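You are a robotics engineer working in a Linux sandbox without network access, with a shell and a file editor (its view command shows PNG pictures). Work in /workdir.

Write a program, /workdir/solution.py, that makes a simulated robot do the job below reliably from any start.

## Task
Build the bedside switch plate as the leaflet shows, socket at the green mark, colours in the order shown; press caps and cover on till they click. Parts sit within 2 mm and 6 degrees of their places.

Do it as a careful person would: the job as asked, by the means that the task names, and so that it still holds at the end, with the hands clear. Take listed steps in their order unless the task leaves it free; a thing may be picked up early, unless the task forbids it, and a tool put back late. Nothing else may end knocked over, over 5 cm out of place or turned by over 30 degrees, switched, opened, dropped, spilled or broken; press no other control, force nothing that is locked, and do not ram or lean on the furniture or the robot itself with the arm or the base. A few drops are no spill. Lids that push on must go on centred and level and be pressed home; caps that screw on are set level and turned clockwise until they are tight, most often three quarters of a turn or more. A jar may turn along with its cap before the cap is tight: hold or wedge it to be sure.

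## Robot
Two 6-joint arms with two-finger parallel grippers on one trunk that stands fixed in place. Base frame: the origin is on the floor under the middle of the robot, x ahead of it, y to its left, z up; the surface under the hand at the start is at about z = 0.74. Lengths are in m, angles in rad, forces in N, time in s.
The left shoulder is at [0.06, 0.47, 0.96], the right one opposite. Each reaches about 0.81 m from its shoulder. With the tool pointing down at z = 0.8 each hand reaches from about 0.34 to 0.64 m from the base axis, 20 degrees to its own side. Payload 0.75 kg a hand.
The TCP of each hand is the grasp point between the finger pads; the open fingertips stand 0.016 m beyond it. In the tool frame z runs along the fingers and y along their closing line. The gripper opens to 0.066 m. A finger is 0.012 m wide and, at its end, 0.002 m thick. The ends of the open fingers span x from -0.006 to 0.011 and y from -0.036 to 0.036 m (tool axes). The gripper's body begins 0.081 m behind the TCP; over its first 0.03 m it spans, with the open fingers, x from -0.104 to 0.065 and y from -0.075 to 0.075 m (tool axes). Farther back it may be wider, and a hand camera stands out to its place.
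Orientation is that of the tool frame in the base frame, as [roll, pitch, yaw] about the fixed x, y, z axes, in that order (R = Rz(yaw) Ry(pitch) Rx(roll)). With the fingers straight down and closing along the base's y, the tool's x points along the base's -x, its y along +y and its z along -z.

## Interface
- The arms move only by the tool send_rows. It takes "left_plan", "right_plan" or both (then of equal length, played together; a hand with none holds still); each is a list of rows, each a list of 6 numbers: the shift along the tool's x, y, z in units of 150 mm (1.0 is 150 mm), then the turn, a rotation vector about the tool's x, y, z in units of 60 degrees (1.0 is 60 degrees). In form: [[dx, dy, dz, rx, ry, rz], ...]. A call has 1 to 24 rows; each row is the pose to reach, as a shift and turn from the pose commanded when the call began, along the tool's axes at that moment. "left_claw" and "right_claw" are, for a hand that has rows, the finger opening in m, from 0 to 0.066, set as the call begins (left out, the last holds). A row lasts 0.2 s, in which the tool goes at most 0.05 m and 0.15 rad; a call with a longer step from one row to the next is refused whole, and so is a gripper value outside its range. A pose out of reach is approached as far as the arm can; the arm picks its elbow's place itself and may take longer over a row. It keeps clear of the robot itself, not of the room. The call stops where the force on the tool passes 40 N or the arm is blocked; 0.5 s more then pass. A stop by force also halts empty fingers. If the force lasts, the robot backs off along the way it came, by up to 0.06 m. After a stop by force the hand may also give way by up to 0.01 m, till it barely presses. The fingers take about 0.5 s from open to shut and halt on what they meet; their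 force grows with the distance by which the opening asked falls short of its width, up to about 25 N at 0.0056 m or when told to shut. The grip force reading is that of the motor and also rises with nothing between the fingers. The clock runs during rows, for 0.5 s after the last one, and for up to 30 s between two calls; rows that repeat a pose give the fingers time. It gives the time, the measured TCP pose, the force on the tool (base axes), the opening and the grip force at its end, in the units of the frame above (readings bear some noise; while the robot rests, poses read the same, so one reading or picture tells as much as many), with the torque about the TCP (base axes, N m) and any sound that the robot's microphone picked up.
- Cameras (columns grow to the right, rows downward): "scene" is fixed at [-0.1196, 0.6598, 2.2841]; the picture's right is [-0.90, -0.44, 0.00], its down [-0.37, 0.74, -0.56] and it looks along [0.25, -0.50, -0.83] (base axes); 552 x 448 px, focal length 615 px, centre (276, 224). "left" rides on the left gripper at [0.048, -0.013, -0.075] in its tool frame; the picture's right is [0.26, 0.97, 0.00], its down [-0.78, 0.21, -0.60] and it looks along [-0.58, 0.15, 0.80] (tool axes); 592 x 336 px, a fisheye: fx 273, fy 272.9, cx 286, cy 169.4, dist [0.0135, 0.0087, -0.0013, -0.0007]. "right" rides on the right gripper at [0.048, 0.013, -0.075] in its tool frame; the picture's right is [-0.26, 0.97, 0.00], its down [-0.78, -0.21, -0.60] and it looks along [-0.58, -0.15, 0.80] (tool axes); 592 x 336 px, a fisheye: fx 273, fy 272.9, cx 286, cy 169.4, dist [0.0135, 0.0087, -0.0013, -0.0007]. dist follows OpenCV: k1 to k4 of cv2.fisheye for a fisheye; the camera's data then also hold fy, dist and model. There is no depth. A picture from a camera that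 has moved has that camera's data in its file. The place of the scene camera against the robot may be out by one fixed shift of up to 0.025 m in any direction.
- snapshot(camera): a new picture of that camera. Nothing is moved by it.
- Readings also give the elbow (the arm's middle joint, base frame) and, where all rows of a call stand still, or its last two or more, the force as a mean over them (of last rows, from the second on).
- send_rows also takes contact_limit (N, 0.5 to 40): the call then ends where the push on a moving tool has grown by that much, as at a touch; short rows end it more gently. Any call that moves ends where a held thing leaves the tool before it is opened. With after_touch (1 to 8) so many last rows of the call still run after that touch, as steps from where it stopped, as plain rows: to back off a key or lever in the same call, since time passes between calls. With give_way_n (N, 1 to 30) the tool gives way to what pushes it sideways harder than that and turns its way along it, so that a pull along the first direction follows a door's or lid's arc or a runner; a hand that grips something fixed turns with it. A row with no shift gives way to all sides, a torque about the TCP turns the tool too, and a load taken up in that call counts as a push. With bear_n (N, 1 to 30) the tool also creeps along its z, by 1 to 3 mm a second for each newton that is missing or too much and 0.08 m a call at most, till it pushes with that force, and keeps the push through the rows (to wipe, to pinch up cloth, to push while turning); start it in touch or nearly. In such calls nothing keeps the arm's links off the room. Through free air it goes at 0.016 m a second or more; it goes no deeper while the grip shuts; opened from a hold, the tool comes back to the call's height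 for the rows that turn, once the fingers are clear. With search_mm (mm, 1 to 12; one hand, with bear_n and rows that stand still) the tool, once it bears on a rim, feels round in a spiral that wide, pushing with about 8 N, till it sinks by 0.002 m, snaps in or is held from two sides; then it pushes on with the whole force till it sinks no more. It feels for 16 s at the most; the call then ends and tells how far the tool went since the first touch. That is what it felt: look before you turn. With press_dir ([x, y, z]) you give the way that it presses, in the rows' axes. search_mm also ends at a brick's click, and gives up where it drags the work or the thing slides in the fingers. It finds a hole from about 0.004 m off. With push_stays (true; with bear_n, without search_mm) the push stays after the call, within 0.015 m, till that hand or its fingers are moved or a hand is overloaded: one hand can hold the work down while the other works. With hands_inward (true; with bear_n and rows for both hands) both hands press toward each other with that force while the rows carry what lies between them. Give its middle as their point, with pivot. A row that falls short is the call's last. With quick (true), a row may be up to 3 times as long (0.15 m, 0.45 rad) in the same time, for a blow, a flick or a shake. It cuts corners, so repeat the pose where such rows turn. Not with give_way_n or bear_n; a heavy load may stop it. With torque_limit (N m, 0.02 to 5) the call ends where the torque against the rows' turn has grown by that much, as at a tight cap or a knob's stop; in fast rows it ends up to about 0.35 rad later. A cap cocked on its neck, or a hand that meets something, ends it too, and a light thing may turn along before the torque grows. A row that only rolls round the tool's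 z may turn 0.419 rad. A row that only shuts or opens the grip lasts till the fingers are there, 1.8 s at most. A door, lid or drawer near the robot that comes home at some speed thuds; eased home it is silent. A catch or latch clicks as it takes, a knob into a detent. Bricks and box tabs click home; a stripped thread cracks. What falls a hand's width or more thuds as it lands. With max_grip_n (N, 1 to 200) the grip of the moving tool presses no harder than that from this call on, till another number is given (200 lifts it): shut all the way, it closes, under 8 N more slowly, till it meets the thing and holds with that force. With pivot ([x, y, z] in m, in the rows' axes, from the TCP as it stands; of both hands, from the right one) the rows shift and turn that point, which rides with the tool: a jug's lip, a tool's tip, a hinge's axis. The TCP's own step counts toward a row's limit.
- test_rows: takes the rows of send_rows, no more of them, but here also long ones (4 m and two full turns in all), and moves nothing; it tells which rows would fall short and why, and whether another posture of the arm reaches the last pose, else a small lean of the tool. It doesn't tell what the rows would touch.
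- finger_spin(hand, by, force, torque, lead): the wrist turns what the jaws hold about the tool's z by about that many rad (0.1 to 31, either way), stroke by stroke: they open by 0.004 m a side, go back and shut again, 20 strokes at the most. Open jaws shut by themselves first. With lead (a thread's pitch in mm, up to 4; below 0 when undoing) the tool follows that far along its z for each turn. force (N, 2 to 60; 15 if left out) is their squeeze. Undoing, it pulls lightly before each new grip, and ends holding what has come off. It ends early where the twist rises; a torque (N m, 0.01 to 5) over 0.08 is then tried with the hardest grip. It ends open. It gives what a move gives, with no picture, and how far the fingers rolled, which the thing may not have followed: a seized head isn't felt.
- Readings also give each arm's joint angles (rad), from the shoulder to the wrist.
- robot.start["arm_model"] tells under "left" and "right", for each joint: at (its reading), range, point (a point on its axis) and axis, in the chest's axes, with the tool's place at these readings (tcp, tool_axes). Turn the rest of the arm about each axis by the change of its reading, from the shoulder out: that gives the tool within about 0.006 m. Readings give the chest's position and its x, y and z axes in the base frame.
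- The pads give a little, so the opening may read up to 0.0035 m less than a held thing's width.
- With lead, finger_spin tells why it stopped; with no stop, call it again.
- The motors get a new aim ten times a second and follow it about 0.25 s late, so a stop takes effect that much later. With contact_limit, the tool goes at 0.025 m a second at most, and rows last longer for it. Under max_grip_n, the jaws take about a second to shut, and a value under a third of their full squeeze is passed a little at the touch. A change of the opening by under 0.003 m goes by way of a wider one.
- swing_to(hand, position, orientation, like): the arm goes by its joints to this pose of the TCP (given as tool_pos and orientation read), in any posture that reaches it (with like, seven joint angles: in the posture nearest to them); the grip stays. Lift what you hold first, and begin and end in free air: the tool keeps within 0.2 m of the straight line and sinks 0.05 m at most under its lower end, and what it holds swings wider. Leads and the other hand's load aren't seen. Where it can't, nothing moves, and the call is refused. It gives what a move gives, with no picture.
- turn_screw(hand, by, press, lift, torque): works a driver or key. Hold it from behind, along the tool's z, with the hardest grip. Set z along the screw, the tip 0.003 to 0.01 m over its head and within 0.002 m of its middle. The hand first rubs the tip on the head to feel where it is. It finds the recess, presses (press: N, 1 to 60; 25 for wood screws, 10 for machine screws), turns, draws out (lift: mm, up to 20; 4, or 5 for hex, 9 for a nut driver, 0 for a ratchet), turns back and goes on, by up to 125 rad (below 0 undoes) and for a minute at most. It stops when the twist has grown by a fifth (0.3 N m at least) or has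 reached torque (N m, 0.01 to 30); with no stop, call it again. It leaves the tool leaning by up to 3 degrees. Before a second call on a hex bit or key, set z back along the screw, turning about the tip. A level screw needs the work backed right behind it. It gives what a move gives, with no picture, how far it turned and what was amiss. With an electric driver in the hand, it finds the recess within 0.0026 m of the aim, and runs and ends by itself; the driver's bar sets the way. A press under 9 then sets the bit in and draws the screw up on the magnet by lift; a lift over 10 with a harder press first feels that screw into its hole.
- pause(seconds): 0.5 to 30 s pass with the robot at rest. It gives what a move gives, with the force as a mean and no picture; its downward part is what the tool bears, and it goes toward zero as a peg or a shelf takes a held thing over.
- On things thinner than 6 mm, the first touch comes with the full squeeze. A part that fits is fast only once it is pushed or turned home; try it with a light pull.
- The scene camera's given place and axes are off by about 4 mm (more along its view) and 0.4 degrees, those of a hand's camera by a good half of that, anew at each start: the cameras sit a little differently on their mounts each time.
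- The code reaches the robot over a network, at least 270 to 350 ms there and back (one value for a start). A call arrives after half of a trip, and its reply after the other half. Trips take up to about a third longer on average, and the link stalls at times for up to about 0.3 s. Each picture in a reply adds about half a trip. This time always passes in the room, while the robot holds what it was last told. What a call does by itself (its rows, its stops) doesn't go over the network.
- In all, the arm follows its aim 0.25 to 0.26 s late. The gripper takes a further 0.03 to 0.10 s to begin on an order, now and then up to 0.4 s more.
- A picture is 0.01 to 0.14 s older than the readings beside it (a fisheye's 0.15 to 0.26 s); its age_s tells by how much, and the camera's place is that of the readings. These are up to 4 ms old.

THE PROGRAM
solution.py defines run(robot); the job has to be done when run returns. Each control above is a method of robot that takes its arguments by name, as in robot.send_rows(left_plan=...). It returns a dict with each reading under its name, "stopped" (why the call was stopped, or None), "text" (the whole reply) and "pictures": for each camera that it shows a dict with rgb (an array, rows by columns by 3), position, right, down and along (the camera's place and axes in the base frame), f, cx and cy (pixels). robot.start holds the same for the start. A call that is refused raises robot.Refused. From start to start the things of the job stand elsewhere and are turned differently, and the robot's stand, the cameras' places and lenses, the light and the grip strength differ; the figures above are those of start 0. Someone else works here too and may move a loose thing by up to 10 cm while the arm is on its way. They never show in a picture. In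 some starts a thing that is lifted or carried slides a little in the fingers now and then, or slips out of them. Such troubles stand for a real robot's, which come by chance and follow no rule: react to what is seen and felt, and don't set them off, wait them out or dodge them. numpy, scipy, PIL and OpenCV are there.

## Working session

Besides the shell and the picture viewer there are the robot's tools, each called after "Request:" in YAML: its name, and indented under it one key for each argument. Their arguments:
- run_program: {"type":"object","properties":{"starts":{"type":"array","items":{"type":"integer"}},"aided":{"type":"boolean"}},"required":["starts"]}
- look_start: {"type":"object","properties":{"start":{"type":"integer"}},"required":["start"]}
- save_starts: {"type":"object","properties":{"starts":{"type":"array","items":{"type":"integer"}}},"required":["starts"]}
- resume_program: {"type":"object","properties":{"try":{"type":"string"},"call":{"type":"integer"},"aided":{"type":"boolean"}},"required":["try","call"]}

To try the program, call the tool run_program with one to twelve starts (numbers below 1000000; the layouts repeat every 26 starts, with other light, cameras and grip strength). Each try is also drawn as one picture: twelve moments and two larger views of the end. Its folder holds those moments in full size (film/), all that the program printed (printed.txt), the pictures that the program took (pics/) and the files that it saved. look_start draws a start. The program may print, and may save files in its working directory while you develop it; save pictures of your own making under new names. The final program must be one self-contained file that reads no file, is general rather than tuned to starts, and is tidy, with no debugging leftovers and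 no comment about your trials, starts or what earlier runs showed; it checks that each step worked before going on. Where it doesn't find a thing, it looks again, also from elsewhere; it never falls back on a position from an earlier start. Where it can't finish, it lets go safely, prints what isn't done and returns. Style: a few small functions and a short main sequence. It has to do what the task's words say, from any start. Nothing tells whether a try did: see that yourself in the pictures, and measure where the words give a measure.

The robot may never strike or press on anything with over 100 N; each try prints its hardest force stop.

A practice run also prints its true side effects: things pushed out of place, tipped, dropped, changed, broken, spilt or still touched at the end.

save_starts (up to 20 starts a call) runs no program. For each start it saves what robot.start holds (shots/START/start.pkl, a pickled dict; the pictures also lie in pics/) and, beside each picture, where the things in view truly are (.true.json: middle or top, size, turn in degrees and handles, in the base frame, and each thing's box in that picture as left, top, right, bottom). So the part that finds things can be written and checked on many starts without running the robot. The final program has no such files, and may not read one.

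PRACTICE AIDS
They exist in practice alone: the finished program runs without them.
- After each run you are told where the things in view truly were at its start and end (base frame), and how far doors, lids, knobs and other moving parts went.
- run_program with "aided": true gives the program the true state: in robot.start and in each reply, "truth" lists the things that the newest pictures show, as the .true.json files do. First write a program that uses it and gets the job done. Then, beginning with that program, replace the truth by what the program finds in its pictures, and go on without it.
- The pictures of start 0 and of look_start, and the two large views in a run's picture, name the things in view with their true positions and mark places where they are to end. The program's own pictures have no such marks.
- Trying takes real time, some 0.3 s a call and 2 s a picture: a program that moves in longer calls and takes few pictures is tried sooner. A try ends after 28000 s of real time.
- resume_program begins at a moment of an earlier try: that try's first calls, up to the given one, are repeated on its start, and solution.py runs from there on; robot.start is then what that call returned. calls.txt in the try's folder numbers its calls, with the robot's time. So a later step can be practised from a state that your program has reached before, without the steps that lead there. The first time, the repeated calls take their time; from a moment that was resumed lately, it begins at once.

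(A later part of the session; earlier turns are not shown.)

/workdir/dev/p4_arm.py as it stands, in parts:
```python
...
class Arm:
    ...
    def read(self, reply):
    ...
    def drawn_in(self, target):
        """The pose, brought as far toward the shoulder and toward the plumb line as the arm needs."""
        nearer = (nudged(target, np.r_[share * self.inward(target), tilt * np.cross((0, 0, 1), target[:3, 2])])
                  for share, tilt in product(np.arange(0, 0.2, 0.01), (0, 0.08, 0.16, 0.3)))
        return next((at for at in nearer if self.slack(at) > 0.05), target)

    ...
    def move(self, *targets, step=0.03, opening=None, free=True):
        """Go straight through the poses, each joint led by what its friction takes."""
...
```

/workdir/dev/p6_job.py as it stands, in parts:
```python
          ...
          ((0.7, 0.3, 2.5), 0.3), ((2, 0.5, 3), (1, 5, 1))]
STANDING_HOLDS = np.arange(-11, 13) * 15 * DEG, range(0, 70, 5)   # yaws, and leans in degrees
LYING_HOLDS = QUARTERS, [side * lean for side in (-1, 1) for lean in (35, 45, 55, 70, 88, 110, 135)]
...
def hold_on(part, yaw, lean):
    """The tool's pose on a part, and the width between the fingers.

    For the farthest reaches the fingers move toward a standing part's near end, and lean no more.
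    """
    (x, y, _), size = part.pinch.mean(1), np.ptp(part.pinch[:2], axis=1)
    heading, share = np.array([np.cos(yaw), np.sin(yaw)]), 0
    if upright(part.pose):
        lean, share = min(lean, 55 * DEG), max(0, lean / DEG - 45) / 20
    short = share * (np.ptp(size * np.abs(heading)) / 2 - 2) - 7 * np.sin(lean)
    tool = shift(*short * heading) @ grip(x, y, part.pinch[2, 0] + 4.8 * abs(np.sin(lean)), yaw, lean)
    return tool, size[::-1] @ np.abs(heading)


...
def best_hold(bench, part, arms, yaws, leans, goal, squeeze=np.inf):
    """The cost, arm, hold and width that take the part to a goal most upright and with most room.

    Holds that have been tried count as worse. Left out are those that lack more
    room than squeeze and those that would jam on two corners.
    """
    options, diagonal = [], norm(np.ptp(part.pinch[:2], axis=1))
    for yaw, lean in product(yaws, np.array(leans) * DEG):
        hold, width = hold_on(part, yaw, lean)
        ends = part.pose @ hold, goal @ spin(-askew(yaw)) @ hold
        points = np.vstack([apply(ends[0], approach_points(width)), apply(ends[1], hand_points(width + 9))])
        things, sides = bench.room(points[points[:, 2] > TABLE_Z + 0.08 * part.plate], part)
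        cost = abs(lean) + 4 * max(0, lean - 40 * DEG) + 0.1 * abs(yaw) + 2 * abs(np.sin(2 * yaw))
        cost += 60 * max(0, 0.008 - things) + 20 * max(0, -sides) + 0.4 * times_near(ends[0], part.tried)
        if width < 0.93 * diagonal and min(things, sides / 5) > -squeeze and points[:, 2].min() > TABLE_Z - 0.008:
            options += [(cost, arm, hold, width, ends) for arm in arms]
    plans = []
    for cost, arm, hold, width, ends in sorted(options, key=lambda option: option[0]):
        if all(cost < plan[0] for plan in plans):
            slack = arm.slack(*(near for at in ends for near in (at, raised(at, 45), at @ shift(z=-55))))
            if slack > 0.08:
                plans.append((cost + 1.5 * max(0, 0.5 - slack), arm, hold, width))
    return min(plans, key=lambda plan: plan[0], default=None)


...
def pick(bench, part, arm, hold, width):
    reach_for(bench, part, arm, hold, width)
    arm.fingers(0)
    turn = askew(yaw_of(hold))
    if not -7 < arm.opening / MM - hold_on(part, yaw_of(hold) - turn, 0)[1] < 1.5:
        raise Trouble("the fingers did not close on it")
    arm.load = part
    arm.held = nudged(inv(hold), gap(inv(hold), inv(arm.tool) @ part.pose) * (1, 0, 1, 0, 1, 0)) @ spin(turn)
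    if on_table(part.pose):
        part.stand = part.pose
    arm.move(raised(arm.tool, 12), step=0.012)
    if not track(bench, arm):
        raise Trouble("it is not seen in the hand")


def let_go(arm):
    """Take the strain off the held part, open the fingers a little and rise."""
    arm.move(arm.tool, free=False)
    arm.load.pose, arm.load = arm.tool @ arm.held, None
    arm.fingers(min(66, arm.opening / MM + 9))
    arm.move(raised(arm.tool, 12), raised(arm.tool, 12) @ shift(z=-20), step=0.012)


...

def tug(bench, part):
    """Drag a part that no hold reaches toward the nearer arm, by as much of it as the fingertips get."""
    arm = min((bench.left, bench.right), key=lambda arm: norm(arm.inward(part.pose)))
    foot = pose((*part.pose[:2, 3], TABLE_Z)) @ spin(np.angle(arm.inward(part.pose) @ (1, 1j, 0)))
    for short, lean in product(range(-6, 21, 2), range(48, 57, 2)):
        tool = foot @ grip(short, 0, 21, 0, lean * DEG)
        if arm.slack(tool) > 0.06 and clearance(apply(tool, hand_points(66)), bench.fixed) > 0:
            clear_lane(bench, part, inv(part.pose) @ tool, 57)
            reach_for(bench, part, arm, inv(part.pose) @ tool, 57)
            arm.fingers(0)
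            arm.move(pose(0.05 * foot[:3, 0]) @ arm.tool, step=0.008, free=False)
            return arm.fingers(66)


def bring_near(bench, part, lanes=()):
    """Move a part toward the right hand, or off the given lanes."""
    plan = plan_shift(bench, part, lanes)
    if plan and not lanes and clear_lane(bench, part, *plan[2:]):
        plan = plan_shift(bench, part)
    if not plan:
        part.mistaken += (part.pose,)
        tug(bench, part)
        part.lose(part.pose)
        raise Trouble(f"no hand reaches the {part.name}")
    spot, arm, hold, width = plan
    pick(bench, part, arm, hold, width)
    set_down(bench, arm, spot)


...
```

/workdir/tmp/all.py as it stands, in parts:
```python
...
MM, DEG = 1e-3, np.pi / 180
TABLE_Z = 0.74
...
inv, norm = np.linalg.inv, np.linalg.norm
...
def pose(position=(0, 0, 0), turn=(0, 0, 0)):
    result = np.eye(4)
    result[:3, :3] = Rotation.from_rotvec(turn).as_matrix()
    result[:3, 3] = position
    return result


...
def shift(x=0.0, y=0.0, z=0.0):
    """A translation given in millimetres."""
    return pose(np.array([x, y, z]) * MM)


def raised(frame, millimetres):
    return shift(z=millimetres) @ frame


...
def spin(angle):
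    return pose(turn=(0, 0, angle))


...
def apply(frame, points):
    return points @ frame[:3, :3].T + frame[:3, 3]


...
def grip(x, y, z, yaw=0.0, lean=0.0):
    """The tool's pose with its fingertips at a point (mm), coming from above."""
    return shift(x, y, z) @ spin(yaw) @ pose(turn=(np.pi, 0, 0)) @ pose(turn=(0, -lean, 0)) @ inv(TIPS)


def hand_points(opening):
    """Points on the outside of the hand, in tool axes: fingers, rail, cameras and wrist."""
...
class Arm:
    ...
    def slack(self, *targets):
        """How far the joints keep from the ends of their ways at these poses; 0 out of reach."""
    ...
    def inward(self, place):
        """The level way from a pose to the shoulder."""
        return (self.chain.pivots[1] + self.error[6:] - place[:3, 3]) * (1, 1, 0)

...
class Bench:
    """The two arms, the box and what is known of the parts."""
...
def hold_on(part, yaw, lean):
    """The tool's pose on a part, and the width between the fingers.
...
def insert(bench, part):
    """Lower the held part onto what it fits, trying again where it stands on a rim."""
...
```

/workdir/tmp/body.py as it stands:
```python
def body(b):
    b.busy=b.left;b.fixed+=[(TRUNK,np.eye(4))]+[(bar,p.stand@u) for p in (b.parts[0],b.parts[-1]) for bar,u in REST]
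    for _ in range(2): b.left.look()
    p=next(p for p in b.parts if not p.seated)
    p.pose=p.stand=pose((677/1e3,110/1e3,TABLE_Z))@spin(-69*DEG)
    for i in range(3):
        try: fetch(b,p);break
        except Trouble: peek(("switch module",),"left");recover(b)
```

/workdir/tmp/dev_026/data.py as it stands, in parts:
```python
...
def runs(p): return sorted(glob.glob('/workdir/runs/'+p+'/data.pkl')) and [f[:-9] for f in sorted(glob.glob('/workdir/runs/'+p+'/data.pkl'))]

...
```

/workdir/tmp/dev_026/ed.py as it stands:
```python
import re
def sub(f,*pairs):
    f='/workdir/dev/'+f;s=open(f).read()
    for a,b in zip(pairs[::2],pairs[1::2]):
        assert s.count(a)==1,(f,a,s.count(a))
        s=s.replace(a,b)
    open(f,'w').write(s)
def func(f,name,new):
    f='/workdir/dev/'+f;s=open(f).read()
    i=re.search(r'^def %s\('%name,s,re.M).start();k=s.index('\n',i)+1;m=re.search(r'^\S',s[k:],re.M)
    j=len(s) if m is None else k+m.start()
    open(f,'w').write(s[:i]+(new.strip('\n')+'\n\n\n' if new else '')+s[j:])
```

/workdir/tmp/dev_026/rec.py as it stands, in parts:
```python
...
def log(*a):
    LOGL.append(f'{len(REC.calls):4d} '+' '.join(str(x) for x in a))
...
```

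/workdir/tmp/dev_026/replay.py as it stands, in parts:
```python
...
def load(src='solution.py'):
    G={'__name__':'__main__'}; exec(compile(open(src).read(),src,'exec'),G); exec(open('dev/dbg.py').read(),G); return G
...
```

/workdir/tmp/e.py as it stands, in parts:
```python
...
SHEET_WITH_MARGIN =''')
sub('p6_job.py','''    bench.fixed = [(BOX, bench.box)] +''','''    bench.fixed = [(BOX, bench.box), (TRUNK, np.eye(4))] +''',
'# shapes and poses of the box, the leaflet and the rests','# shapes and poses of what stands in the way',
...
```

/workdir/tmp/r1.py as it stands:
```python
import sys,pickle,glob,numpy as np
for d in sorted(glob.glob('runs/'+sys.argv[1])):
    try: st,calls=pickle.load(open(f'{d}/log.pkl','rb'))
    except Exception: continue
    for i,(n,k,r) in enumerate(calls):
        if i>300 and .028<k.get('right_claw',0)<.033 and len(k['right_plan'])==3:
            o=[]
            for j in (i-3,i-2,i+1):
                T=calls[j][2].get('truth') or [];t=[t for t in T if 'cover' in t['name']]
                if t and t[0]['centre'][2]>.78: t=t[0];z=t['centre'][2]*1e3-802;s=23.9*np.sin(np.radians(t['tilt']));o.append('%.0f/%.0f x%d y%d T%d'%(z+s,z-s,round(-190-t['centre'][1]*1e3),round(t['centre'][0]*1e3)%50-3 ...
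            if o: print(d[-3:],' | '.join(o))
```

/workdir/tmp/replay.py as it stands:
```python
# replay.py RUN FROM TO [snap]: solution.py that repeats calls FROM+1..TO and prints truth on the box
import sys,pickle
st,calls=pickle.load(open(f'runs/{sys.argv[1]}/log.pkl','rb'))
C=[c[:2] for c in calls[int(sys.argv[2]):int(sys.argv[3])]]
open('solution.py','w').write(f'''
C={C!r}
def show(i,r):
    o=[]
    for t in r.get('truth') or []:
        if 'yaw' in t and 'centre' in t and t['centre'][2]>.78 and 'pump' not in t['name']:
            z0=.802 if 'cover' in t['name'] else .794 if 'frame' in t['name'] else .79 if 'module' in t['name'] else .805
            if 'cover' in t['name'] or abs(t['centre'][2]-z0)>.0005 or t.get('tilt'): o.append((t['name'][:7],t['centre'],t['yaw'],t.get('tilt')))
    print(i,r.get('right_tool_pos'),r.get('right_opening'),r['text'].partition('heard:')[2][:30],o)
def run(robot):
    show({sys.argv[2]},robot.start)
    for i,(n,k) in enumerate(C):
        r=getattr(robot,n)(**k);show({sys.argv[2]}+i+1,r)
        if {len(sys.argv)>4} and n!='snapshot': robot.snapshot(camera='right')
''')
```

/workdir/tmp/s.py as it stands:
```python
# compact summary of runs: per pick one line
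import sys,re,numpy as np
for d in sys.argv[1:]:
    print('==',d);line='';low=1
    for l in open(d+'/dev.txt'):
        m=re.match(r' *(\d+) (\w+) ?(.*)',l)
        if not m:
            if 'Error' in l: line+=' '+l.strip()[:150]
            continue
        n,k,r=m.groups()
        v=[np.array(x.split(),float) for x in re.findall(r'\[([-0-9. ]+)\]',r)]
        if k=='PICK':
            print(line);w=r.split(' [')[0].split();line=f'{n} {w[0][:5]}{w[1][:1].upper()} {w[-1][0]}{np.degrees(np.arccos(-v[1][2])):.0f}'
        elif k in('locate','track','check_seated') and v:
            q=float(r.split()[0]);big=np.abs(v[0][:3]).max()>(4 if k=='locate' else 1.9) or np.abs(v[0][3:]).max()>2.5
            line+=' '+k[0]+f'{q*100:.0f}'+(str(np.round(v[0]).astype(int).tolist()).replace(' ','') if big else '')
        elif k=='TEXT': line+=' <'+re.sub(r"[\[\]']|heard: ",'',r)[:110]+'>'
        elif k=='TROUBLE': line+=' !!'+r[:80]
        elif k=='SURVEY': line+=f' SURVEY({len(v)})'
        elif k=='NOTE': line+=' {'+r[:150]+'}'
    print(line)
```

Request:
resume_program:
  try: "030_start216"
  call: 190
  aided: true

```text
start 216: the program ran to its end; ended at 485 s after 24 calls; force stops 0; side effects: none; picture: runs/032_start216/film.png
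truly, at the start (base frame, m): grid frame middle [0.282, -0.054, 0.754], turned -91.0 degrees; wide socket module middle [0.496, 0.081, 0.757], turned -93.0 degrees; pilot lamp module middle [0.519, 0.001, 0.757], turned -87.0 degrees; switch module middle [0.44, -0.014, 0.757], turned -114.0 degrees; switch module middle [0.431, 0.057, 0.757], turned -101.0 degrees; switch module middle [0.433, 0.114, 0.757], turned -96.0 degrees; switch module middle [0.352, 0.138, 0.757], turned -62.0 degrees; switch module middle [0.611, 0.118, 0.757], turned -71.0 degrees; socket face middle [0.611, -0.435, 0.746], turned -75.0 degrees; orange lens middle [0.525, -0.498, 0.746], turned -82.0 degrees; red rocker middle [0.386, -0.547, 0.746], turned -103.0 degrees; black rocker middle [0.51, -0.438, 0.746], turned -64.0 degrees; white rocker middle [0.44, -0.482, 0.746], turned -108.0 degrees; blue rocker middle [0.569, -0.56, 0.746], turned -121.0 degrees; black rocker middle [0.503, -0.369, 0.746], turned -74.0 degrees; cover plate middle [0.319, -0.314, 0.757], turned -94.0 degrees
truly, at the end (base frame, m): grid frame middle [0.485, -0.19, 0.794], turned -90.0 degrees; wide socket module middle [0.484, -0.123, 0.79], turned -90.0 degrees; pilot lamp module middle [0.519, 0.001, 0.757], turned -87.0 degrees; switch module middle [0.44, -0.014, 0.757], turned -114.0 degrees; switch module middle [0.431, 0.057, 0.757], turned -101.0 degrees; switch module middle [0.433, 0.114, 0.757], turned -96.0 degrees; switch module middle [0.352, 0.138, 0.757], turned -62.0 degrees; switch module middle [0.727, 0.079, 0.757], turned -117.0 degrees; socket face middle [0.611, -0.435, 0.746], turned -75.0 degrees; orange lens middle [0.525, -0.498, 0.746], turned -82.0 degrees; red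 rocker middle [0.386, -0.547, 0.746], turned -103.0 degrees; black rocker middle [0.51, -0.438, 0.746], turned -64.0 degrees; white rocker middle [0.44, -0.482, 0.746], turned -108.0 degrees; blue rocker middle [0.569, -0.56, 0.746], turned -121.0 degrees; black rocker middle [0.503, -0.369, 0.746], turned -74.0 degrees; cover plate middle [0.319, -0.314, 0.757], turned -94.0 degrees
```

```bash
cd /workdir && grep -vE ' cal |SURVEY' runs/032_start216/dev.txt | cut -c1-200 | head -50
```

```text
   5 move l [625.2 137.7 807.2] miss [-0.9 0.3 0.2 0.2 0.3 0.2] F [-12 8 6] o65.9
   6 locate 0.75 [4.7 -4.7 4.7 0.3 -0.8 -0.7]
   7 move l [646.5 119.5 789.9] miss [-1.9 -0.2 -2.2 0.2 0.2 -0.1] F [-17 9 6] o65.9
   8 locate 0.71 [-0.0 0.3 -0.4 -0.6 0.7 0.1]
   9 move l [661.2 111.6 777.6] miss [-0.7 1.6 -2.1 0.0 0.3 0.0] F [-22 12 8] o65.9
  10 TROUBLE out of the left arm's reach
  11 PEEK [('switc', [0.44, -0.014, 0.757], -114.0, 0, [0.74, 0.775]), ('switc', [0.431, 0.057, 0.757], -101.0, 0, [0.74, 0.775]), ('switc', [0.433, 0.114, 0.757], -96.0, 0, [0.74, 0.775]), ('switc', 
  11 NOTE recover
  13 move l [660.8 112.8 810.9] miss [0.3 -0.5 9.1 -0.2 -0.4 -0.1] F [24 -14 -9] o8.2
  15 move l [623.0 132.1 807.2] miss [2.1 0.0 6.8 -0.4 -0.4 -0.1] F [20 -12 -8] o65.9
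  16 TROUBLE it is not where it was seen
  16 locate 0.67 [18.0 19.1 0.1 0.7 0.1 -45.3]
  17 PEEK [('switc', [0.44, -0.014, 0.757], -114.0, 0, [0.74, 0.775]), ('switc', [0.431, 0.057, 0.757], -101.0, 0, [0.74, 0.775]), ('switc', [0.433, 0.114, 0.757], -96.0, 0, [0.74, 0.775]), ('switc', 
  17 NOTE recover
  19 move l [624.5 132.0 849.4] miss [1.2 0.8 5.9 0.1 -0.3 0.4] F [10 -4 -6] o65.9
  20 TROUBLE no hand reaches the switch module
  21 PEEK [('switc', [0.44, -0.014, 0.757], -114.0, 0, [0.74, 0.775]), ('switc', [0.431, 0.057, 0.757], -101.0, 0, [0.74, 0.775]), ('switc', [0.433, 0.114, 0.757], -96.0, 0, [0.74, 0.775]), ('switc', 
  21 NOTE recover
  23 move l [626.1 132.7 892.8] miss [-0.7 -0.2 4.6 -0.2 -0.1 -0.2] F [-2 1 -8] o65.9
```

```bash
cd /workdir && cat > tmp/m4.py <<'E'
import sys,time;sys.path.insert(0,'dev')
from data import *
d='runs/030_start216'
D=pickle.load(open(d+'/data.pkl','rb'));r=[r for r in D if r.get('call',1e9)<=190][-1]
st,calls=pickle.load(open(d+'/log.pkl','rb'))
b=Bench(NS(start=st,Refused=Exception));b.box=r['box']
a=b.left;a.error=r['error']*0;a.joints=np.array([0.838,0.035,1.976,0,1.1,0.843])
S=a.chain.pivots[1]*(1,1,0)+(0,0,TABLE_Z)
def hold2(part,yaw,lean,share,z):
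    size=np.ptp(part.pinch[:2],axis=1);heading=np.array([np.cos(yaw),np.sin(yaw)])
    short=share*(np.ptp(size*np.abs(heading))/2-2)-7*np.sin(lean)
    return shift(*short*heading)@grip(0,0,z,yaw,lean),size[::-1]@np.abs(heading)
for p in (b.parts[2],b.parts[1]):
  diag=norm(np.ptp(p.pinch[:2],axis=1))
  for name,leans,z,full,sl in(('cur',(55,),17,1,.08),('eased',(55,),17,0,.08),('eased52',(52,),17,0,.08),('both',(52,55),17,0,.08),('both z22',(52,55),22,0,.08),('cur z22',(55,),22,1,.08),('50 z22',(50,55),22,1,.08)):
    o=[]
    for rel in range(0,91,8):
        lo,hi=.68,.8
        best=0
        for yaw in np.arange(-11,13)*15*DEG:
          if abs((yaw+rel*DEG)%(2*np.pi)-np.pi)>.8: continue
          for l in leans:
            h,w=hold2(p,yaw,l*DEG,1,z)
            if w>.93*diag: continue
            for R in np.arange(.776,max(best,.71),-.002):
                t=pose(S)@spin(-.5)@pose((R,0,0))@spin(rel*DEG)@h
                if a.slack(t,*[raised(t,45),t@shift(z=-55)]*full)>sl: best=R;break
        o.append(round(best*1e3))
    print(p.name[:6],name,o,flush=True)
E
export SRC=tmp/all.py OMP_NUM_THREADS=1; timeout 550 python3 tmp/m4.py
```

```text
switch cur [0, 0, 742, 730, 726, 738, 748, 744, 736, 750, 738, 752]
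switch eased [0, 0, 742, 730, 726, 738, 748, 744, 754, 750, 758, 752]
switch eased52 [748, 746, 740, 728, 724, 738, 746, 750, 752, 756, 756, 758]
switch both [748, 746, 742, 730, 726, 738, 748, 750, 754, 756, 758, 758]
switch both z22 [750, 748, 744, 732, 728, 742, 750, 752, 756, 758, 760, 762]
switch cur z22 [0, 0, 744, 732, 728, 742, 750, 748, 738, 752, 742, 754]
switch 50 z22 [0, 746, 744, 732, 728, 742, 750, 748, 752, 752, 756, 754]
socket cur [746, 736, 752, 740, 744, 732, 730, 742, 736, 750, 732, 750]
socket eased [746, 736, 752, 752, 744, 732, 730, 742, 750, 750, 758, 750]
socket eased52 [760, 756, 752, 750, 742, 732, 728, 740, 748, 752, 756, 758]
socket both [760, 756, 752, 752, 744, 732, 730, 742, 750, 752, 758, 758]
socket both z22 [762, 762, 754, 754, 746, 736, 732, 744, 754, 754, 760, 762]
socket cur z22 [750, 738, 754, 742, 746, 736, 732, 744, 738, 752, 736, 752]
socket 50 z22 [750, 756, 754, 750, 746, 736, 732, 744, 748, 752, 756, 752]
```

```bash
cd /workdir && python3 - <<'E'
import sys,re;sys.path.insert(0,'dev')
from ed import *
s=open('dev/p6_job.py').read()
i=s.index('def tug(');j=s.index('def bring_near(');open('dev/p6_job.py','w').write(s[:i]+s[j:])
sub('p6_job.py','''        tug(bench, part)
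''','','range(0, 70, 5) ','range(0, 75, 5) ',
'''    (x, y, _), size = part.pinch.mean(1), np.ptp(part.pinch[:2], axis=1)
''','''    (x, y, _), size, (low, high) = part.pinch.mean(1), np.ptp(part.pinch[:2], axis=1), part.pinch[2]
''','min(lean, 55 * DEG)','min(lean, 52 * DEG)',
'grip(x, y, part.pinch[2, 0] + 4.8 * abs(np.sin(lean)), yaw, lean)','grip(x, y, low + 4.8 * abs(np.sin(lean)) + share * (high - low) / 4, yaw, lean)',
'''            slack = arm.slack(*(near for at in ends for near in (at, raised(at, 45), at @ shift(z=-55))))
''','''            steep = [at for at in ends if at[2, 2] < -0.7]
            slack = arm.slack(*ends, *(near for at in steep for near in (raised(at, 45), at @ shift(z=-55))))
''','''    arm.move(raised(arm.tool, 12), step=0.012)
    if not track''','''    arm.move(arm.drawn_in(raised(arm.tool, 12)), step=0.012)
    if not track''','''arm.move(raised(arm.tool, 12), raised(arm.tool, 12) @ shift(z=-20), step=0.012)''',
'''arm.move(*(arm.drawn_in(raised(arm.tool, 12) @ shift(z=-back)) for back in (0, 20)), step=0.012)''')
E
python3 dev/mkres.py 030_start216 190 tmp/body.py
```

```text
1490 solution.py
```

Request:
resume_program:
  try: "030_start216"
  call: 190
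  aided: true

```text
start 216: the program ran to its end; ended at 553 s after 48 calls; force stops 0; side effects: none; picture: runs/033_start216/film.png
truly, at the start (base frame, m): grid frame middle [0.282, -0.054, 0.754], turned -91.0 degrees; wide socket module middle [0.496, 0.081, 0.757], turned -93.0 degrees; pilot lamp module middle [0.519, 0.001, 0.757], turned -87.0 degrees; switch module middle [0.44, -0.014, 0.757], turned -114.0 degrees; switch module middle [0.431, 0.057, 0.757], turned -101.0 degrees; switch module middle [0.433, 0.114, 0.757], turned -96.0 degrees; switch module middle [0.352, 0.138, 0.757], turned -62.0 degrees; switch module middle [0.611, 0.118, 0.757], turned -71.0 degrees; socket face middle [0.611, -0.435, 0.746], turned -75.0 degrees; orange lens middle [0.525, -0.498, 0.746], turned -82.0 degrees; red rocker middle [0.386, -0.547, 0.746], turned -103.0 degrees; black rocker middle [0.51, -0.438, 0.746], turned -64.0 degrees; white rocker middle [0.44, -0.482, 0.746], turned -108.0 degrees; blue rocker middle [0.569, -0.56, 0.746], turned -121.0 degrees; black rocker middle [0.503, -0.369, 0.746], turned -74.0 degrees; cover plate middle [0.319, -0.314, 0.757], turned -94.0 degrees
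truly, at the end (base frame, m): grid frame middle [0.485, -0.19, 0.794], turned -90.0 degrees; wide socket module middle [0.484, -0.123, 0.79], turned -90.0 degrees; pilot lamp module middle [0.519, 0.001, 0.757], turned -87.0 degrees; switch module middle [0.44, -0.014, 0.757], turned -114.0 degrees; switch module middle [0.431, 0.057, 0.757], turned -101.0 degrees; switch module middle [0.433, 0.114, 0.757], turned -96.0 degrees; switch module middle [0.352, 0.138, 0.757], turned -62.0 degrees; switch module middle [0.701, 0.092, 0.757], turned -72.0 degrees; socket face middle [0.611, -0.435, 0.746], turned -75.0 degrees; orange lens middle [0.525, -0.498, 0.746], turned -82.0 degrees; red rocker middle [0.386, -0.547, 0.746], turned -103.0 degrees; black rocker middle [0.51, -0.438, 0.746], turned -64.0 degrees; white rocker middle [0.44, -0.482, 0.746], turned -108.0 degrees; blue rocker middle [0.569, -0.56, 0.746], turned -121.0 degrees; black rocker middle [0.503, -0.369, 0.746], turned -74.0 degrees; cover plate middle [0.319, -0.314, 0.757], turned -94.0 degrees
```

```bash
cd /workdir && grep -vE ' cal |SURVEY' runs/033_start216/dev.txt | cut -c1-170 | head -36
```

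```text
   4 TROUBLE no hand reaches the switch module
   5 PEEK [('switc', [0.44, -0.014, 0.757], -114.0, 0, [0.74, 0.775]), ('switc', [0.431, 0.057, 0.757], -101.0, 0, [0.74, 0.775]), ('switc', [0.433, 0.114, 0.757], -96.0,
   5 NOTE recover
   7 move l [509.6 130.4 929.3] miss [0.1 0.1 0.2 -0.1 -0.0 -0.1] F [-2 3 -2] o65.9
   8 SIGHT switch module 
   9 move l [280.1 119.7 921.6] miss [1.0 -0.2 -0.5 -0.2 -0.2 0.1] F [10 -13 -0] o65.9
  11 move l [283.8 29.8 921.6] miss [-0.9 0.2 -0.2 0.2 0.1 0.2] F [-9 18 -3] o65.9
  13 move l [363.8 33.2 921.6] miss [-1.2 1.5 -0.2 0.0 0.1 -0.0] F [-14 18 -3] o65.9
  15 move l [360.0 123.1 921.6] miss [0.0 1.3 1.2 -0.1 -0.1 -0.1] F [12 -13 -1] o65.9
  17 move l [439.9 126.4 921.6] miss [-0.3 0.2 -1.1 0.1 0.3 -0.1] F [-18 15 -4] o65.9
  19 move l [440.8 36.4 921.8] miss [-1.8 1.3 -2.0 0.1 0.0 0.3] F [-13 15 -1] o65.9
  21 move l [510.0 39.3 920.7] miss [-2.1 -0.7 -5.1 0.2 0.6 -0.1] F [-1 -1 3] o65.9
  23 move l [510.5 129.4 921.7] miss [-1.6 -0.8 3.0 -0.3 0.0 0.2] F [21 -19 1] o65.9
  24 SIGHT switch module 46[678 109 -69] 46[677 109 -69] 38[403 123 -94] 37[417 -7 -113] 36[417 -7 -113] 35[323 141 -59] 35[323 141 -59] 31[405 65 -100] 29[408 125 -88] 2
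  24 TROUBLE no hand reaches the switch module
  25 PEEK [('switc', [0.44, -0.014, 0.757], -114.0, 0, [0.74, 0.775]), ('switc', [0.431, 0.057, 0.757], -101.0, 0, [0.74, 0.775]), ('switc', [0.433, 0.114, 0.757], -96.0,
  25 NOTE recover
  27 move l [509.0 129.9 931.2] miss [0.1 0.2 0.2 0.0 -0.1 0.0] F [-3 4 -3] o65.9
  28 SIGHT switch module 
  29 move l [280.1 119.7 921.6] miss [1.7 -2.0 0.4 -0.1 0.0 0.0] F [10 -13 -2] o65.9
  31 move l [283.8 29.8 921.6] miss [-0.4 -1.2 -1.5 0.1 0.2 -0.2] F [-8 17 -2] o65.9
  33 move l [363.8 33.2 921.6] miss [-0.2 0.8 -0.7 0.5 0.1 -0.2] F [-15 20 -4] o65.9
  35 move l [360.0 123.1 921.6] miss [1.0 -0.7 -0.7 -0.1 0.1 -0.0] F [13 -15 -1] o65.9
  37 move l [439.9 126.4 921.6] miss [-0.3 -0.2 -0.9 0.3 0.1 0.1] F [-18 15 -4] o65.9
  39 move l [440.8 36.4 921.8] miss [0.2 0.5 -1.1 0.1 -0.0 -0.1] F [-12 14 -2] o65.9
  41 move l [510.0 39.3 920.7] miss [-0.5 -0.4 -2.7 0.0 0.3 0.0] F [3 -6 6] o65.9
  43 move l [510.5 129.4 921.7] miss [0.7 -1.2 1.6 -0.3 -0.2 0.2] F [21 -18 0] o65.9
  44 SIGHT switch module 47[677 109 -69] 41[403 123 -94] 41[403 123 -94] 41[403 123 -94] 38[406 64 -99] 37[323 141 -58] 36[417 -8 -112] 24[674 109 -0] 21[395 66 67] 20[32
  44 TROUBLE no hand reaches the switch module
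  45 PEEK [('switc', [0.44, -0.014, 0.757], -114.0, 0, [0.74, 0.775]), ('switc', [0.431, 0.057, 0.757], -101.0, 0, [0.74, 0.775]), ('switc', [0.433, 0.114, 0.757], -96.0,
  45 NOTE recover
  47 move l [511.0 129.9 930.3] miss [0.1 0.0 0.2 -0.0 0.0 -0.0] F [-3 2 -2] o65.9
```

```bash
cd /workdir && python3 - <<'E'
s=open('tmp/m4.py').read();s=s[:s.index('for p in')]+'''
a.error=r['error'];p=b.parts[2];P=pose((.677,.110,TABLE_Z))@spin(-69*DEG);I=a.inward(P);R0=norm(I);print(R0,np.angle(I@(1,1j,0))/DEG)
for yaw in(-135,-130,-125,-120,-115,-110,-105):
  o=[]
  for l in(46,49,52,55,58):
    h,w=hold2(p,yaw*DEG,l*DEG,1.25,21)
    o.append(next((round(R*1e3) for R in np.arange(.776,.7,-.001) if a.slack(pose(I*(1-R/R0))@P@h)>.08),0))
  print(yaw,round(w,1),o)
'''
open('tmp/m5.py','w').write(s)
E
export SRC=tmp/all.py OMP_NUM_THREADS=1; timeout 550 python3 tmp/m5.py
```

```text
0.7480311563247737 151.91517869727045
-135 46.6 [738, 742, 746, 0, 0]
-130 45.0 [738, 743, 746, 0, 0]
-125 43.2 [737, 741, 744, 746, 747]
-120 40.9 [734, 738, 741, 742, 743]
-115 38.4 [730, 733, 735, 737, 737]
-110 35.6 [723, 726, 728, 729, 729]
-105 32.5 [715, 717, 719, 719, 719]
```

```bash
cd /workdir && python3 - <<'E'
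import sys,re;sys.path.insert(0,'dev')
from ed import *
sub('p6_job.py','np.arange(-11, 13) * 15 * DEG, range(0, 75, 5) ','np.r_[-165:181:15, -130, -50, 50, 130] * DEG, range(0, 80, 5) ','if slack > 0.08:','if slack > (0.08 if steep else 0.05):')
E
sed -i 's/range(3)/range(1)/' tmp/body.py
python3 dev/mkres.py 030_start216 190 tmp/body.py
```

```text
1490 solution.py
```

Request:
resume_program:
  try: "030_start216"
  call: 190
  aided: true

```text
start 216: the program ran to its end; ended at 516 s after 41 calls; force stops 0; side effects: sw switch4 is still touched; picture: runs/034_start216/film.png
truly, at the start (base frame, m): grid frame middle [0.282, -0.054, 0.754], turned -91.0 degrees; wide socket module middle [0.496, 0.081, 0.757], turned -93.0 degrees; pilot lamp module middle [0.519, 0.001, 0.757], turned -87.0 degrees; switch module middle [0.44, -0.014, 0.757], turned -114.0 degrees; switch module middle [0.431, 0.057, 0.757], turned -101.0 degrees; switch module middle [0.433, 0.114, 0.757], turned -96.0 degrees; switch module middle [0.352, 0.138, 0.757], turned -62.0 degrees; switch module middle [0.611, 0.118, 0.757], turned -71.0 degrees; socket face middle [0.611, -0.435, 0.746], turned -75.0 degrees; orange lens middle [0.525, -0.498, 0.746], turned -82.0 degrees; red rocker middle [0.386, -0.547, 0.746], turned -103.0 degrees; black rocker middle [0.51, -0.438, 0.746], turned -64.0 degrees; white rocker middle [0.44, -0.482, 0.746], turned -108.0 degrees; blue rocker middle [0.569, -0.56, 0.746], turned -121.0 degrees; black rocker middle [0.503, -0.369, 0.746], turned -74.0 degrees; cover plate middle [0.319, -0.314, 0.757], turned -94.0 degrees
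truly, at the end (base frame, m): grid frame middle [0.485, -0.19, 0.794], turned -90.0 degrees; wide socket module middle [0.484, -0.123, 0.79], turned -90.0 degrees; pilot lamp module middle [0.519, 0.001, 0.757], turned -87.0 degrees; switch module middle [0.44, -0.014, 0.757], turned -114.0 degrees; switch module middle [0.431, 0.057, 0.757], turned -101.0 degrees; switch module middle [0.433, 0.114, 0.757], turned -96.0 degrees; switch module middle [0.352, 0.138, 0.757], turned -62.0 degrees; switch module middle [0.347, -0.007, 0.77], turned -91.0 degrees; orange lens middle [0.525, -0.498, 0.746], turned -82.0 degrees; red rocker middle [0.386, -0.547, 0.746], turned -103.0 degrees; black rocker middle [0.51, -0.438, 0.746], turned -64.0 degrees; white rocker middle [0.44, -0.482, 0.746], turned -108.0 degrees; blue rocker middle [0.569, -0.56, 0.746], turned -121.0 degrees; black rocker middle [0.503, -0.369, 0.746], turned -74.0 degrees; cover plate middle [0.319, -0.314, 0.757], turned -94.0 degrees; frame rest middle [0.282, -0.055, 0.746], turned -91.0 degrees
```

```bash
cd /workdir && grep -vE ' cal |SURVEY' runs/034_start216/dev.txt | cut -c1-170 | head -30
```

```text
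   4 PLAN switch module left lean52 s6 yaw-130 [546 161] room 44 23 slack 0.10 0.17
   4 PICK switch module left [677 110 740 0 0 -69] z [0.745 -0.257 -0.616] 45.046702447170105
   5 move l [619.3 129.9 808.1] miss [-1.5 -0.4 0.5 -0.0 0.0 0.0] F [-6 5 7] o65.9
   6 locate 0.71 [3.3 -3.2 5.1 0.8 -1.1 -0.5]
   7 move l [642.7 117.6 790.8] miss [-2.1 1.5 -3.2 0.5 0.5 -0.0] F [-16 12 7] o63.2
   8 locate 0.67 [-0.2 -0.8 0.6 -0.1 -0.1 -0.6]
   9 move l [657.1 112.4 779.4] miss [-0.9 1.5 -1.8 0.1 0.5 0.2] F [-13 12 10] o63.2
  11 move l [657.1 113.3 790.0] miss [0.7 -0.2 7.0 -0.1 -0.5 0.1] F [15 -13 -12] o21.1
  12 track 0.66 [-0.5 2.8 -0.6 -4.5 0.4 2.4]
  13 move l [522.4 160.6 783.6] miss [-0.7 -1.0 -0.4 -0.0 0.3 -0.0] F [-9 9 7] o21.1
  14 track 0.71 [-0.6 0.1 -0.1 -0.0 0.3 0.3]
  15 move l [522.4 160.2 766.8] miss [4.9 -2.8 13.0 -0.7 -1.3 0.1] F [-10 8 15] o20.7
  16 move l [527.3 157.3 779.7] miss [0.1 -0.4 0.1 -0.0 -0.1 -0.0] F [2 -2 -4] o20.7
  18 move l [510.5 157.1 802.5] miss [0.6 -1.2 3.6 -0.3 0.1 0.0] F [11 -8 -10] o29.6
  18 PLAN switch module left lean15 s-1 yaw-90 [320 -1] room 39 14 slack 0.59 0.88
  18 PICK switch module left [546 161 740 0 -0 -88] z [0.259 0.011 -0.966] 21.800000000000004
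  19 move l [531.8 160.3 824.1] miss [-0.5 0.8 -0.3 0.2 0.1 0.0] F [-20 13 2] o65.9
  20 locate 0.61 [2.3 13.3 0.5 -0.1 -0.6 -0.0]
  21 move l [554.3 159.5 790.8] miss [-2.3 1.6 -1.8 0.3 0.5 0.0] F [-20 12 4] o39.8
  22 locate 0.59 [0.8 -1.1 2.7 -0.1 -0.2 -0.6]
  23 move l [558.4 158.8 774.2] miss [0.4 -0.8 -0.4 0.1 0.1 0.1] F [-23 14 3] o39.8
  25 move l [560.4 156.9 785.9] miss [0.0 -0.9 1.4 -0.1 -0.0 -0.3] F [12 -9 -7] o19.1
  26 track 0.78 [-0.1 -1.3 2.5 -0.2 0.4 0.2]
  27 move l [323.8 -0.5 780.2] miss [-2.6 3.2 -3.8 0.6 0.3 0.1] F [-5 11 4] o19.1
  28 track 0.70 [0.2 -0.2 0.0 -0.3 0.5 0.9]
  29 move l [323.8 -0.1 763.2] miss [2.5 -1.3 8.6 -0.6 -0.2 -0.1] F [-9 15 13] o19.1
  30 move l [326.3 -1.4 771.8] miss [0.1 -0.5 0.1 0.0 -0.1 -0.0] F [-0 2 0] o19.1
  32 move l [321.1 -1.9 803.5] miss [-0.1 -1.1 0.4 -0.2 0.1 -0.3] F [9 -18 -7] o28.1
  32 PICK switch module right [320 -1 740 -0 -0 -88] z [-0.000 -0.000 -1.000] 44.1
  33 move l [215.9 217.1 926.6] miss [0.8 -0.4 -0.2 0.2 -0.0 -0.1] F [7 -11 -3] o65.9
```

```bash
cd /workdir && python3 tmp/s.py runs/030_* | cut -c1-250 | grep -E '==|coverP' | tr -d '\n' | sed 's/== runs\/030_start/\n/g'; echo; python3 tmp/r1.py '030*'; python3 tmp/s.py runs/029_* | cut -c1-250 | grep -E '==|coverP' | tr -d '\n' | sed 's/== runs\/029_start/\n/g'; echo; python3 tmp/r1.py '029*'
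```

```text
212486 coverP r0 l79 l85 t80 t81 t79 t79 c83 <snap> {p9:1:0}
213485 coverP r0 l87 l78 t81 t78 t78 t73 c84[0,0,6,9,0,0] c90 <snap> {p9:1:0}
214495 coverP r0 l81 l87 t80 t76 t74 t76 c81[-1,-1,6,10,0,0] c82[-1,-1,6,10,0,0] c87 <snap> {p9:1:0}
215508 coverP r0 l85 l84 t84 t84 t83 t81 c91 <snap> {p9:1:0}
216
217500 coverP r0 l80 l80 t81 t78 t76 t76 c86 <snap> {p9:1:0}
218479 coverP r0 l89 l78 t78 t76 t78 t78 c93 <snap> {p9:1:0}
219499 coverP r0 l87 l85 t85 t78 t78 t80 c79[1,0,5,0,3,0] c83 <snap> {p9:1:0}
220506 coverP r0 l81 l80 t81 t78 t75 t74 c84[-1,-1,6,10,0,0] c84[-1,-1,6,10,0,0] c81[-1,-1,6,10,0,0] c83[-1,-1,6,10,0,0] c87 <snap> {p9:1:0}
221482 coverP r0 l89 l86 t85 t81 t80 t78 c79[1,0,9,8,2,0] c90 <snap> {p9:1:0}
222505 coverP r0 l84 l85 t85[-2,0,0,0,0,0] t81 t79 t81 c74[2,0,5,0,3,1] c83 <snap> {p9:1:0}
223488 coverP r0 l81 l80 t77 t76 t82 t81 c83[0,-1,6,9,0,0] c83[0,-1,6,9,0,0] c84[0,-1,6,9,0,0] c84[0,-1,6,9,0,0] c82 <snap> {p9:1:0}
212 27/11 x2 y-5 T0 | 25/9 x0 y0 T0 | 1/1 x0 y0 T0
213 28/12 x2 y-3 T0 | 25/9 x0 y0 T0 | 10/2 x-1 y-1 T0
214 28/12 x2 y-5 T0 | 27/11 x-1 y0 T0 | 10/2 x-1 y0 T0
215 27/11 x1 y-3 T0 | 25/11 x-1 y0 T0 | 1/1 x0 y0 T0
217 27/11 x2 y-3 T0 | 24/10 x-1 y0 T0 | 1/1 x0 y0 T0
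218 27/11 x3 y-3 T0 | 26/10 x0 y0 T0 | 1/1 x0 y2 T0
219 29/13 x3 y-3 T0 | 27/11 x1 y0 T0 | 7/5 x0 y1 T0
220 27/11 x-1 y-3 T0 | 24/10 x-3 y0 T2 | 10/2 x-1 y0 T0
221 28/12 x3 y-3 T0 | 26/10 x1 y0 T0 | 14/6 x1 y0 T0
222 27/11 x3 y-4 T0 | 26/10 x1 y0 T0 | 7/5 x1 y1 T0
223 28/12 x3 y-5 T0 | 27/11 x0 y-1 T0 | 10/2 x-1 y-1 T0

200539 coverP r0 l83 l85 t85 t80 t81 t80 c80[-3,-1,11,13,-2,0] c87[-3,1,5,0,-3,0] c87 <snap> {p9:1:0}
201544 coverP r0 l85 l85 t85 t84 t79 t76 c74[-4,-3,10,13,-2,0] c85[-4,0,5,0,-3,-1] c88 <snap> {p9:1:0}
202543 coverP r0 l87 l88 t79 t79 t74 t74 c83[-1,-1,8,13,0,0] c90 <snap> {p9:1:0}
203498 coverP r0 l84 l82 t84 t80 t79 t77 c85[-1,-1,8,14,0,0] c90 <snap> {p9:1:0}
204524 coverP r0 l80 l78 t86 t78 t77 t80 c82[-1,0,8,13,0,0] c83[-1,0,8,13,0,0] c83[2,1,0,0,0,0] <snap> {p9:1:0}
205505 coverP r0 l83 l81 t85 t83 t79 t83 c84[-1,-1,8,13,0,1] c86[-1,0,8,13,0,0] c90 <snap> {p9:1:0}
206518 coverP r0 l85 l84 t85[-2,1,0,0,0,0] t83 t80 t85 c81[-1,-2,8,14,0,0] c96 <snap> {p9:1:0}
207585 coverP r0 l90 l89 t85 t85 t83 t83 c86 <snap> {p9:1:0}
208538 coverP r0 l83 l85 t83 t82 t82 t82 c78[0,-3,8,13,0,1] c95 <snap> {p9:1:0}
209547 coverP r0 l83 l84 t83 t82 t78 t76 c76[-1,-4,8,13,0,1] c85 <snap> {p9:1:0}
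210522 coverP r0 l82 l82 t82 t84 t81 t80 c85[4,0,1,0,2,1] c84 <snap> {p9:1:0}
211558 coverP r0 l81 l79 t80 t79 t76 t73 c81[-1,0,8,13,0,0] c98 <snap> {p9:1:0}
200 30/14 x1 y-6 T0 | 29/13 x-3 y-2 T0 | 17/7 x-3 y-2 T0
201 29/13 x1 y-7 T0 | 29/13 x-4 y-4 T0 | 16/6 x-5 y-4 T0
202 28/12 x1 y-5 T0 | 28/12 x-3 y-2 T1 | 14/4 x-2 y-3 T0
203 27/11 x2 y-5 T0 | 26/10 x-3 y-2 T4 | 14/4 x-2 y-2 T0
204 29/13 x0 y-5 T0 | 28/12 x-3 y-2 T1 | 14/4 x-2 y-2 T0
205 28/12 x1 y-5 T0 | 27/11 x-2 y-2 T0 | 14/4 x-2 y-3 T0
206 28/12 x1 y-7 T0 | 28/12 x-2 y-4 T1 | 14/4 x-2 y-4 T0
207 30/12 x1 y-5 T0 | 28/12 x-3 y-2 T1 | 1/1 x0 y0 T0
208 30/14 x2 y-7 T0 | 29/13 x-1 y-4 T0 | 14/4 x-1 y-4 T0
209 29/13 x0 y-7 T0 | 27/11 x-4 y-5 T6 | 14/4 x-2 y-5 T0
210 29/13 x1 y-5 T0 | 28/12 x-3 y-2 T1 | 1/1 x0 y0 T0
211 28/12 x2 y-5 T0 | 27/11 x-2 y-2 T0 | 14/4 x-1 y-2 T0
```

```bash
cd /workdir && grep -n -A1 -E "corner_first" tmp/dev_026/p2_shapes.py | cut -c1-200; python3 tmp/r1.py '02[345]*' | head -24;  python3 tmp/c3.py 030_start223 497 545 all | cut -c1-200 | head -50
```

```text
172:    corner_first = shift(2.5, -21.9 - DRIFT, 28) @ pose(turn=(-12 * DEG, 3 * DEG, 0)) @ shift(y=23.9)
173-    return [
--
185:        Part("cover plate", COVER, shift(z=BOX_TOP + FRAME_TOP), corner_first, (-4.5, -4.5, 0),
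186-             block(20, 10.6, 0, 10, 0, -34.1), dark=True, clicks=True),
t61 18/8 x-1 y-1 T0 | 18/18 x1 y-5 T7 | 7/5 x1 y-1 T0
t86 19/9 x-2 y0 T1 | 14/14 x-2 y7 T0 | 14/2 x-1 y7 T0
t90 17/7 x1 y0 T0 | 16/16 x1 y6 T0 | 15/3 x1 y7 T0
t91 18/8 x-2 y-1 T0 | 17/17 x0 y-5 T7 | 1/1 x0 y0 T0
t92 19/9 x-2 y0 T1 | 13/13 x8 y-1 T0 | 10/6 x8 y-1 T0
t93 21/11 x1 y3 T0 | 21/11 x-3 y-1 T2 | 1/1 x0 y0 T0
t94 19/9 x0 y0 T0 | 15/15 x-4 y-4 T6 | 9/5 x-4 y-2 T0
104 19/9 x0 y1 T0 | 19/9 x-2 y-1 T0 | 1/1 x-2 y-2 T0
105 19/9 x2 y3 T0 | 18/8 x-2 y-1 T0 | 1/1 x-2 y-1 T0
108 19/9 x3 y4 T0 | 19/9 x-1 y0 T0 | 1/1 x0 y0 T0
118 20/10 x1 y3 T0 | 20/10 x-3 y0 T5 | 1/1 x0 y0 T0
t88 20/10 x1 y2 T0 | 20/10 x-2 y-1 T3 | 1/1 x0 y0 T0
t89 20/10 x3 y2 T0 | 20/10 x0 y-1 T0 | 1/1 x0 y0 T0
t90 20/10 x2 y1 T0 | 19/9 x-1 y-1 T1 | 1/1 x0 y0 T0
t95 20/10 x2 y4 T0 | 21/11 x-1 y-1 T1 | 1/1 x0 y0 T0
t96 20/10 x4 y2 T0 | 20/10 x0 y-1 T1 | 0/0 x0 y0 T0
t97 19/9 x2 y2 T0 | 19/9 x-1 y-1 T0 | 1/1 x0 y0 T0
107 19/9 x3 y0 T0 | 19/9 x1 y-1 T1 | 1/1 x0 y0 T0
113 20/10 x2 y2 T0 | 20/10 x-1 y-1 T0 | 1/1 x-2 y-1 T0
114 17/7 x1 y2 T0 | 18/8 x-2 y-1 T0 | 1/1 x-2 y-1 T0
116 20/10 x2 y2 T0 | 20/10 x-1 y-1 T1 | 1/1 x-2 y-2 T0
130 20/10 x2 y2 T0 | 20/10 x-2 y-1 T0 | 1/1 x-2 y-2 T0
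133 19/9 x1 y2 T0 | 19/9 x-3 y0 T2 | 1/1 x0 y0 T0
144 20/10 x3 y3 T0 | 20/10 x-1 y0 T0 | 1/1 x0 y0 T0
497 mv(-9 23 82) miss(1 -5 -7) F[-14 -9 1] | cover[3 -10 50] y0 t19
498 track 0.76 [-0.1 -0.0 0.2 0.2 -0.2 0.0] | cover[3 -9 50] y0 t19
499 mv(-9 23 64) miss(0 -0 -1) F[-0 1 5] | cover[2 -4 37] y0 t20
500 track 0.82 [-0.7 0.2 0.2 0.3 -0.4 -0.1] | cover[2 -4 37] y0 t20
501 mv(-8 23 55) miss(-0 -0 -1) F[4 4 4] | cover[2 -4 29] y1 t20
502 track 0.81 [-0.0 -0.0 -0.1 0.0 -0.0 0.0] | cover[2 -4 29] y1 t20
503 mv(-8 23 45) miss(1 -1 0) F[0 0 4] | cover[3 -5 20] y0 t20
504 mv(-11 29 45) miss(1 -2 -1) F[-15 -10 2] | cover[0 -1 19] y0 t19
505 mv(-10 27 43) miss(-1 -1 -0) F[-4 -3 -5] | cover[-1 -2 19] y0 t19
506 cover[-1 -1 6] y0 t9
507 mv(-9 20 74) miss(-0 1 3) F[13 9 -5] | cover[-1 -1 6] y0 t9
508 mv(-13 -46 87) miss(1 -0 -1) F[-9 -9 -2] | cover[-1 -1 6] y0 t9
509 check_seated 0.83 [0.4 -0.7 6.1 9.4 0.2 -0.0] | cover[-1 -1 6] y0 t9
510 mv(-16 -69 55) miss(-2 1 4) F[8 7 0] | cover[-1 -1 6] y0 t9
511 cover[-1 -1 6] y0 t9
512 mv(-16 -69 20) miss(-0 1 -0) F[2 2 5] | cover[-1 -1 6] y0 t9
513 mv(-16 -54 20) miss(0 0 -0) F[-14 -10 1] | cover[-1 -1 6] y0 t9
514 mv(-16 -69 55) miss(-1 0 0) F[-3 -2 -9] | cover[-1 -1 6] y0 t9
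515 mv(-13 -46 87) miss(1 -0 -0) F[-14 -10 -0] | cover[-1 -1 6] y0 t9
516 check_seated 0.83 [0.2 -0.8 6.4 9.1 0.1 -0.1] | cover[-1 -1 6] y0 t9
517 mv(-16 -69 55) miss(0 -0 1) F[14 10 -2] | cover[-1 -1 6] y0 t9
518 cover[-1 -1 6] y0 t9
519 mv(-16 -69 20) miss(-0 0 1) F[2 2 4] | cover[-1 -1 6] y0 t9
520 mv(-16 -53 20) miss(1 -0 -1) F[-13 -10 1] | cover[-1 -1 6] y0 t9
521 mv(-16 -69 55) miss(0 -1 -1) F[-2 -1 -8] | cover[-1 -1 6] y0 t9
522 mv(-13 -46 87) miss(1 -0 -1) F[-8 -5 0] | cover[-1 -1 6] y0 t9
523 check_seated 0.84 [0.2 -0.8 6.3 9.2 0.2 -0.1] | cover[-1 -1 6] y0 t9
524 mv(-16 -69 55) miss(-1 2 3) F[12 10 -3] | cover[-1 -1 6] y0 t9
525 cover[-1 -1 6] y0 t9
526 mv(-16 -69 20) miss(0 0 0) F[3 3 5] | cover[-1 -1 6] y0 t9
527 mv(-16 -53 20) miss(1 -0 -1) F[-13 -11 1] | cover[-1 -1 6] y0 t9
528 mv(-16 -69 55) miss(-0 -0 -1) F[-1 -2 -8] | cover[-1 -1 6] y0 t9
529 mv(-13 -46 87) miss(1 0 -1) F[-13 -10 1] | cover[-1 -1 6] y0 t9
530 check_seated 0.84 [0.1 -0.9 6.4 9.2 0.1 -0.1] | cover[-1 -1 6] y0 t9
531 mv(-16 -69 55) miss(0 -0 0) F[8 6 -3] | cover[-1 -1 6] y0 t9
532 cover[-1 -1 6] y0 t9
533 mv(-16 -69 20) miss(0 0 0) F[2 3 5] | cover[-1 -1 6] y0 t9
534 mv(-16 -52 20) miss(1 -0 -1) F[-14 -10 2] | cover[-1 0 7] y0 t9
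535 mv(-16 -69 55) miss(0 1 -1) F[-2 -2 -8] | cover[0 0 1] y0 t0
536 mv(-13 -46 87) miss(-0 -0 -0) F[-14 -11 -2] | cover[0 0 1] y0 t0
537 check_seated 0.82 [-0.5 0.1 -0.2 0.4 0.0 -0.1] | cover[0 0 1] y0 t0
538 mv(-15 -4 49) miss(1 1 -1) F[-16 -10 -0] | cover[0 0 1] y0 t0
539 TEXT ['heard: snap'] | mv(-15 -4 18) miss(1 3 11) F[7 4 20] | cover[0 0 0] y0 t0
540 mv(-15 -4 51) miss(1 -0 -1) F[-1 -1 -8] | NOTE p9:1:0 | cover[0 0 0] y0 t0
541 mv(194 -114 80) miss(0 -0 0) F[13 3 -2] | cover[0 0 0] y0 t0
542 mv(194 -114 150) miss(-0 -0 -2) F[-0 1 -9] | cover[0 0 0] y0 t0
543 cover[0 0 0] y0 t0
```

```bash
cd /workdir && cat > tmp/m6.py <<'E'
import sys,time;sys.path.insert(0,'dev')
from data import *
for d in runs('0[23]*'):
    s=int(d.split('start')[1])
    if s%26 not in(3,12) and s not in(212,213): continue
    try: D=pickle.load(open(d+'/data.pkl','rb'));r=[r for r in D if r.get('side')=='right'][-1]
    except Exception: continue
    st,calls=pickle.load(open(d+'/log.pkl','rb'))
    if st['t']>1: continue
    b=Bench(NS(start=st,Refused=Exception));b.box=r['box'];a=b.right;a.error=r['error'];a.joints=np.array([.4,.2,1.8,0,1.2,-.5])
    p=b.parts[-1];h,w=hold_on(p,0,0);o=[]
    for roll in(12,14,16,20):
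        m=b.box@p.seat@shift(3.8,-23.7,18)@pose(turn=np.radians((roll,2.7,-.5)))@shift(y=23.9)@h
        o.append('%d: %.2f %.2f %.2f tip%.0f'%(roll,a.slack(m),a.slack(raised(m,45)),a.slack(m@shift(z=-55)),(apply(inv(b.box@p.seat)@m,hand_points(21))[:,2].min()*1e3-6.5)))
    print(s,o)
E
export SRC=tmp/all.py OMP_NUM_THREADS=1; timeout 550 python3 tmp/m6.py | head -20
```

```text
Traceback (most recent call last):
  File "/workdir/tmp/m6.py", line 11, in <module>
    p=b.parts[-1];h,w=hold_on(p,0,0);o=[]
                      ~~~~~~~^^^^^^^
  File "tmp/all.py", line 971, in hold_on
    if upright(part.pose):
       ~~~~~~~^^^^^^^^^^^
  File "tmp/all.py", line 48, in upright
    return frame[2, 2] > 0.5
           ~~~~~^^^^^^
TypeError: 'NoneType' object is not subscriptable
```

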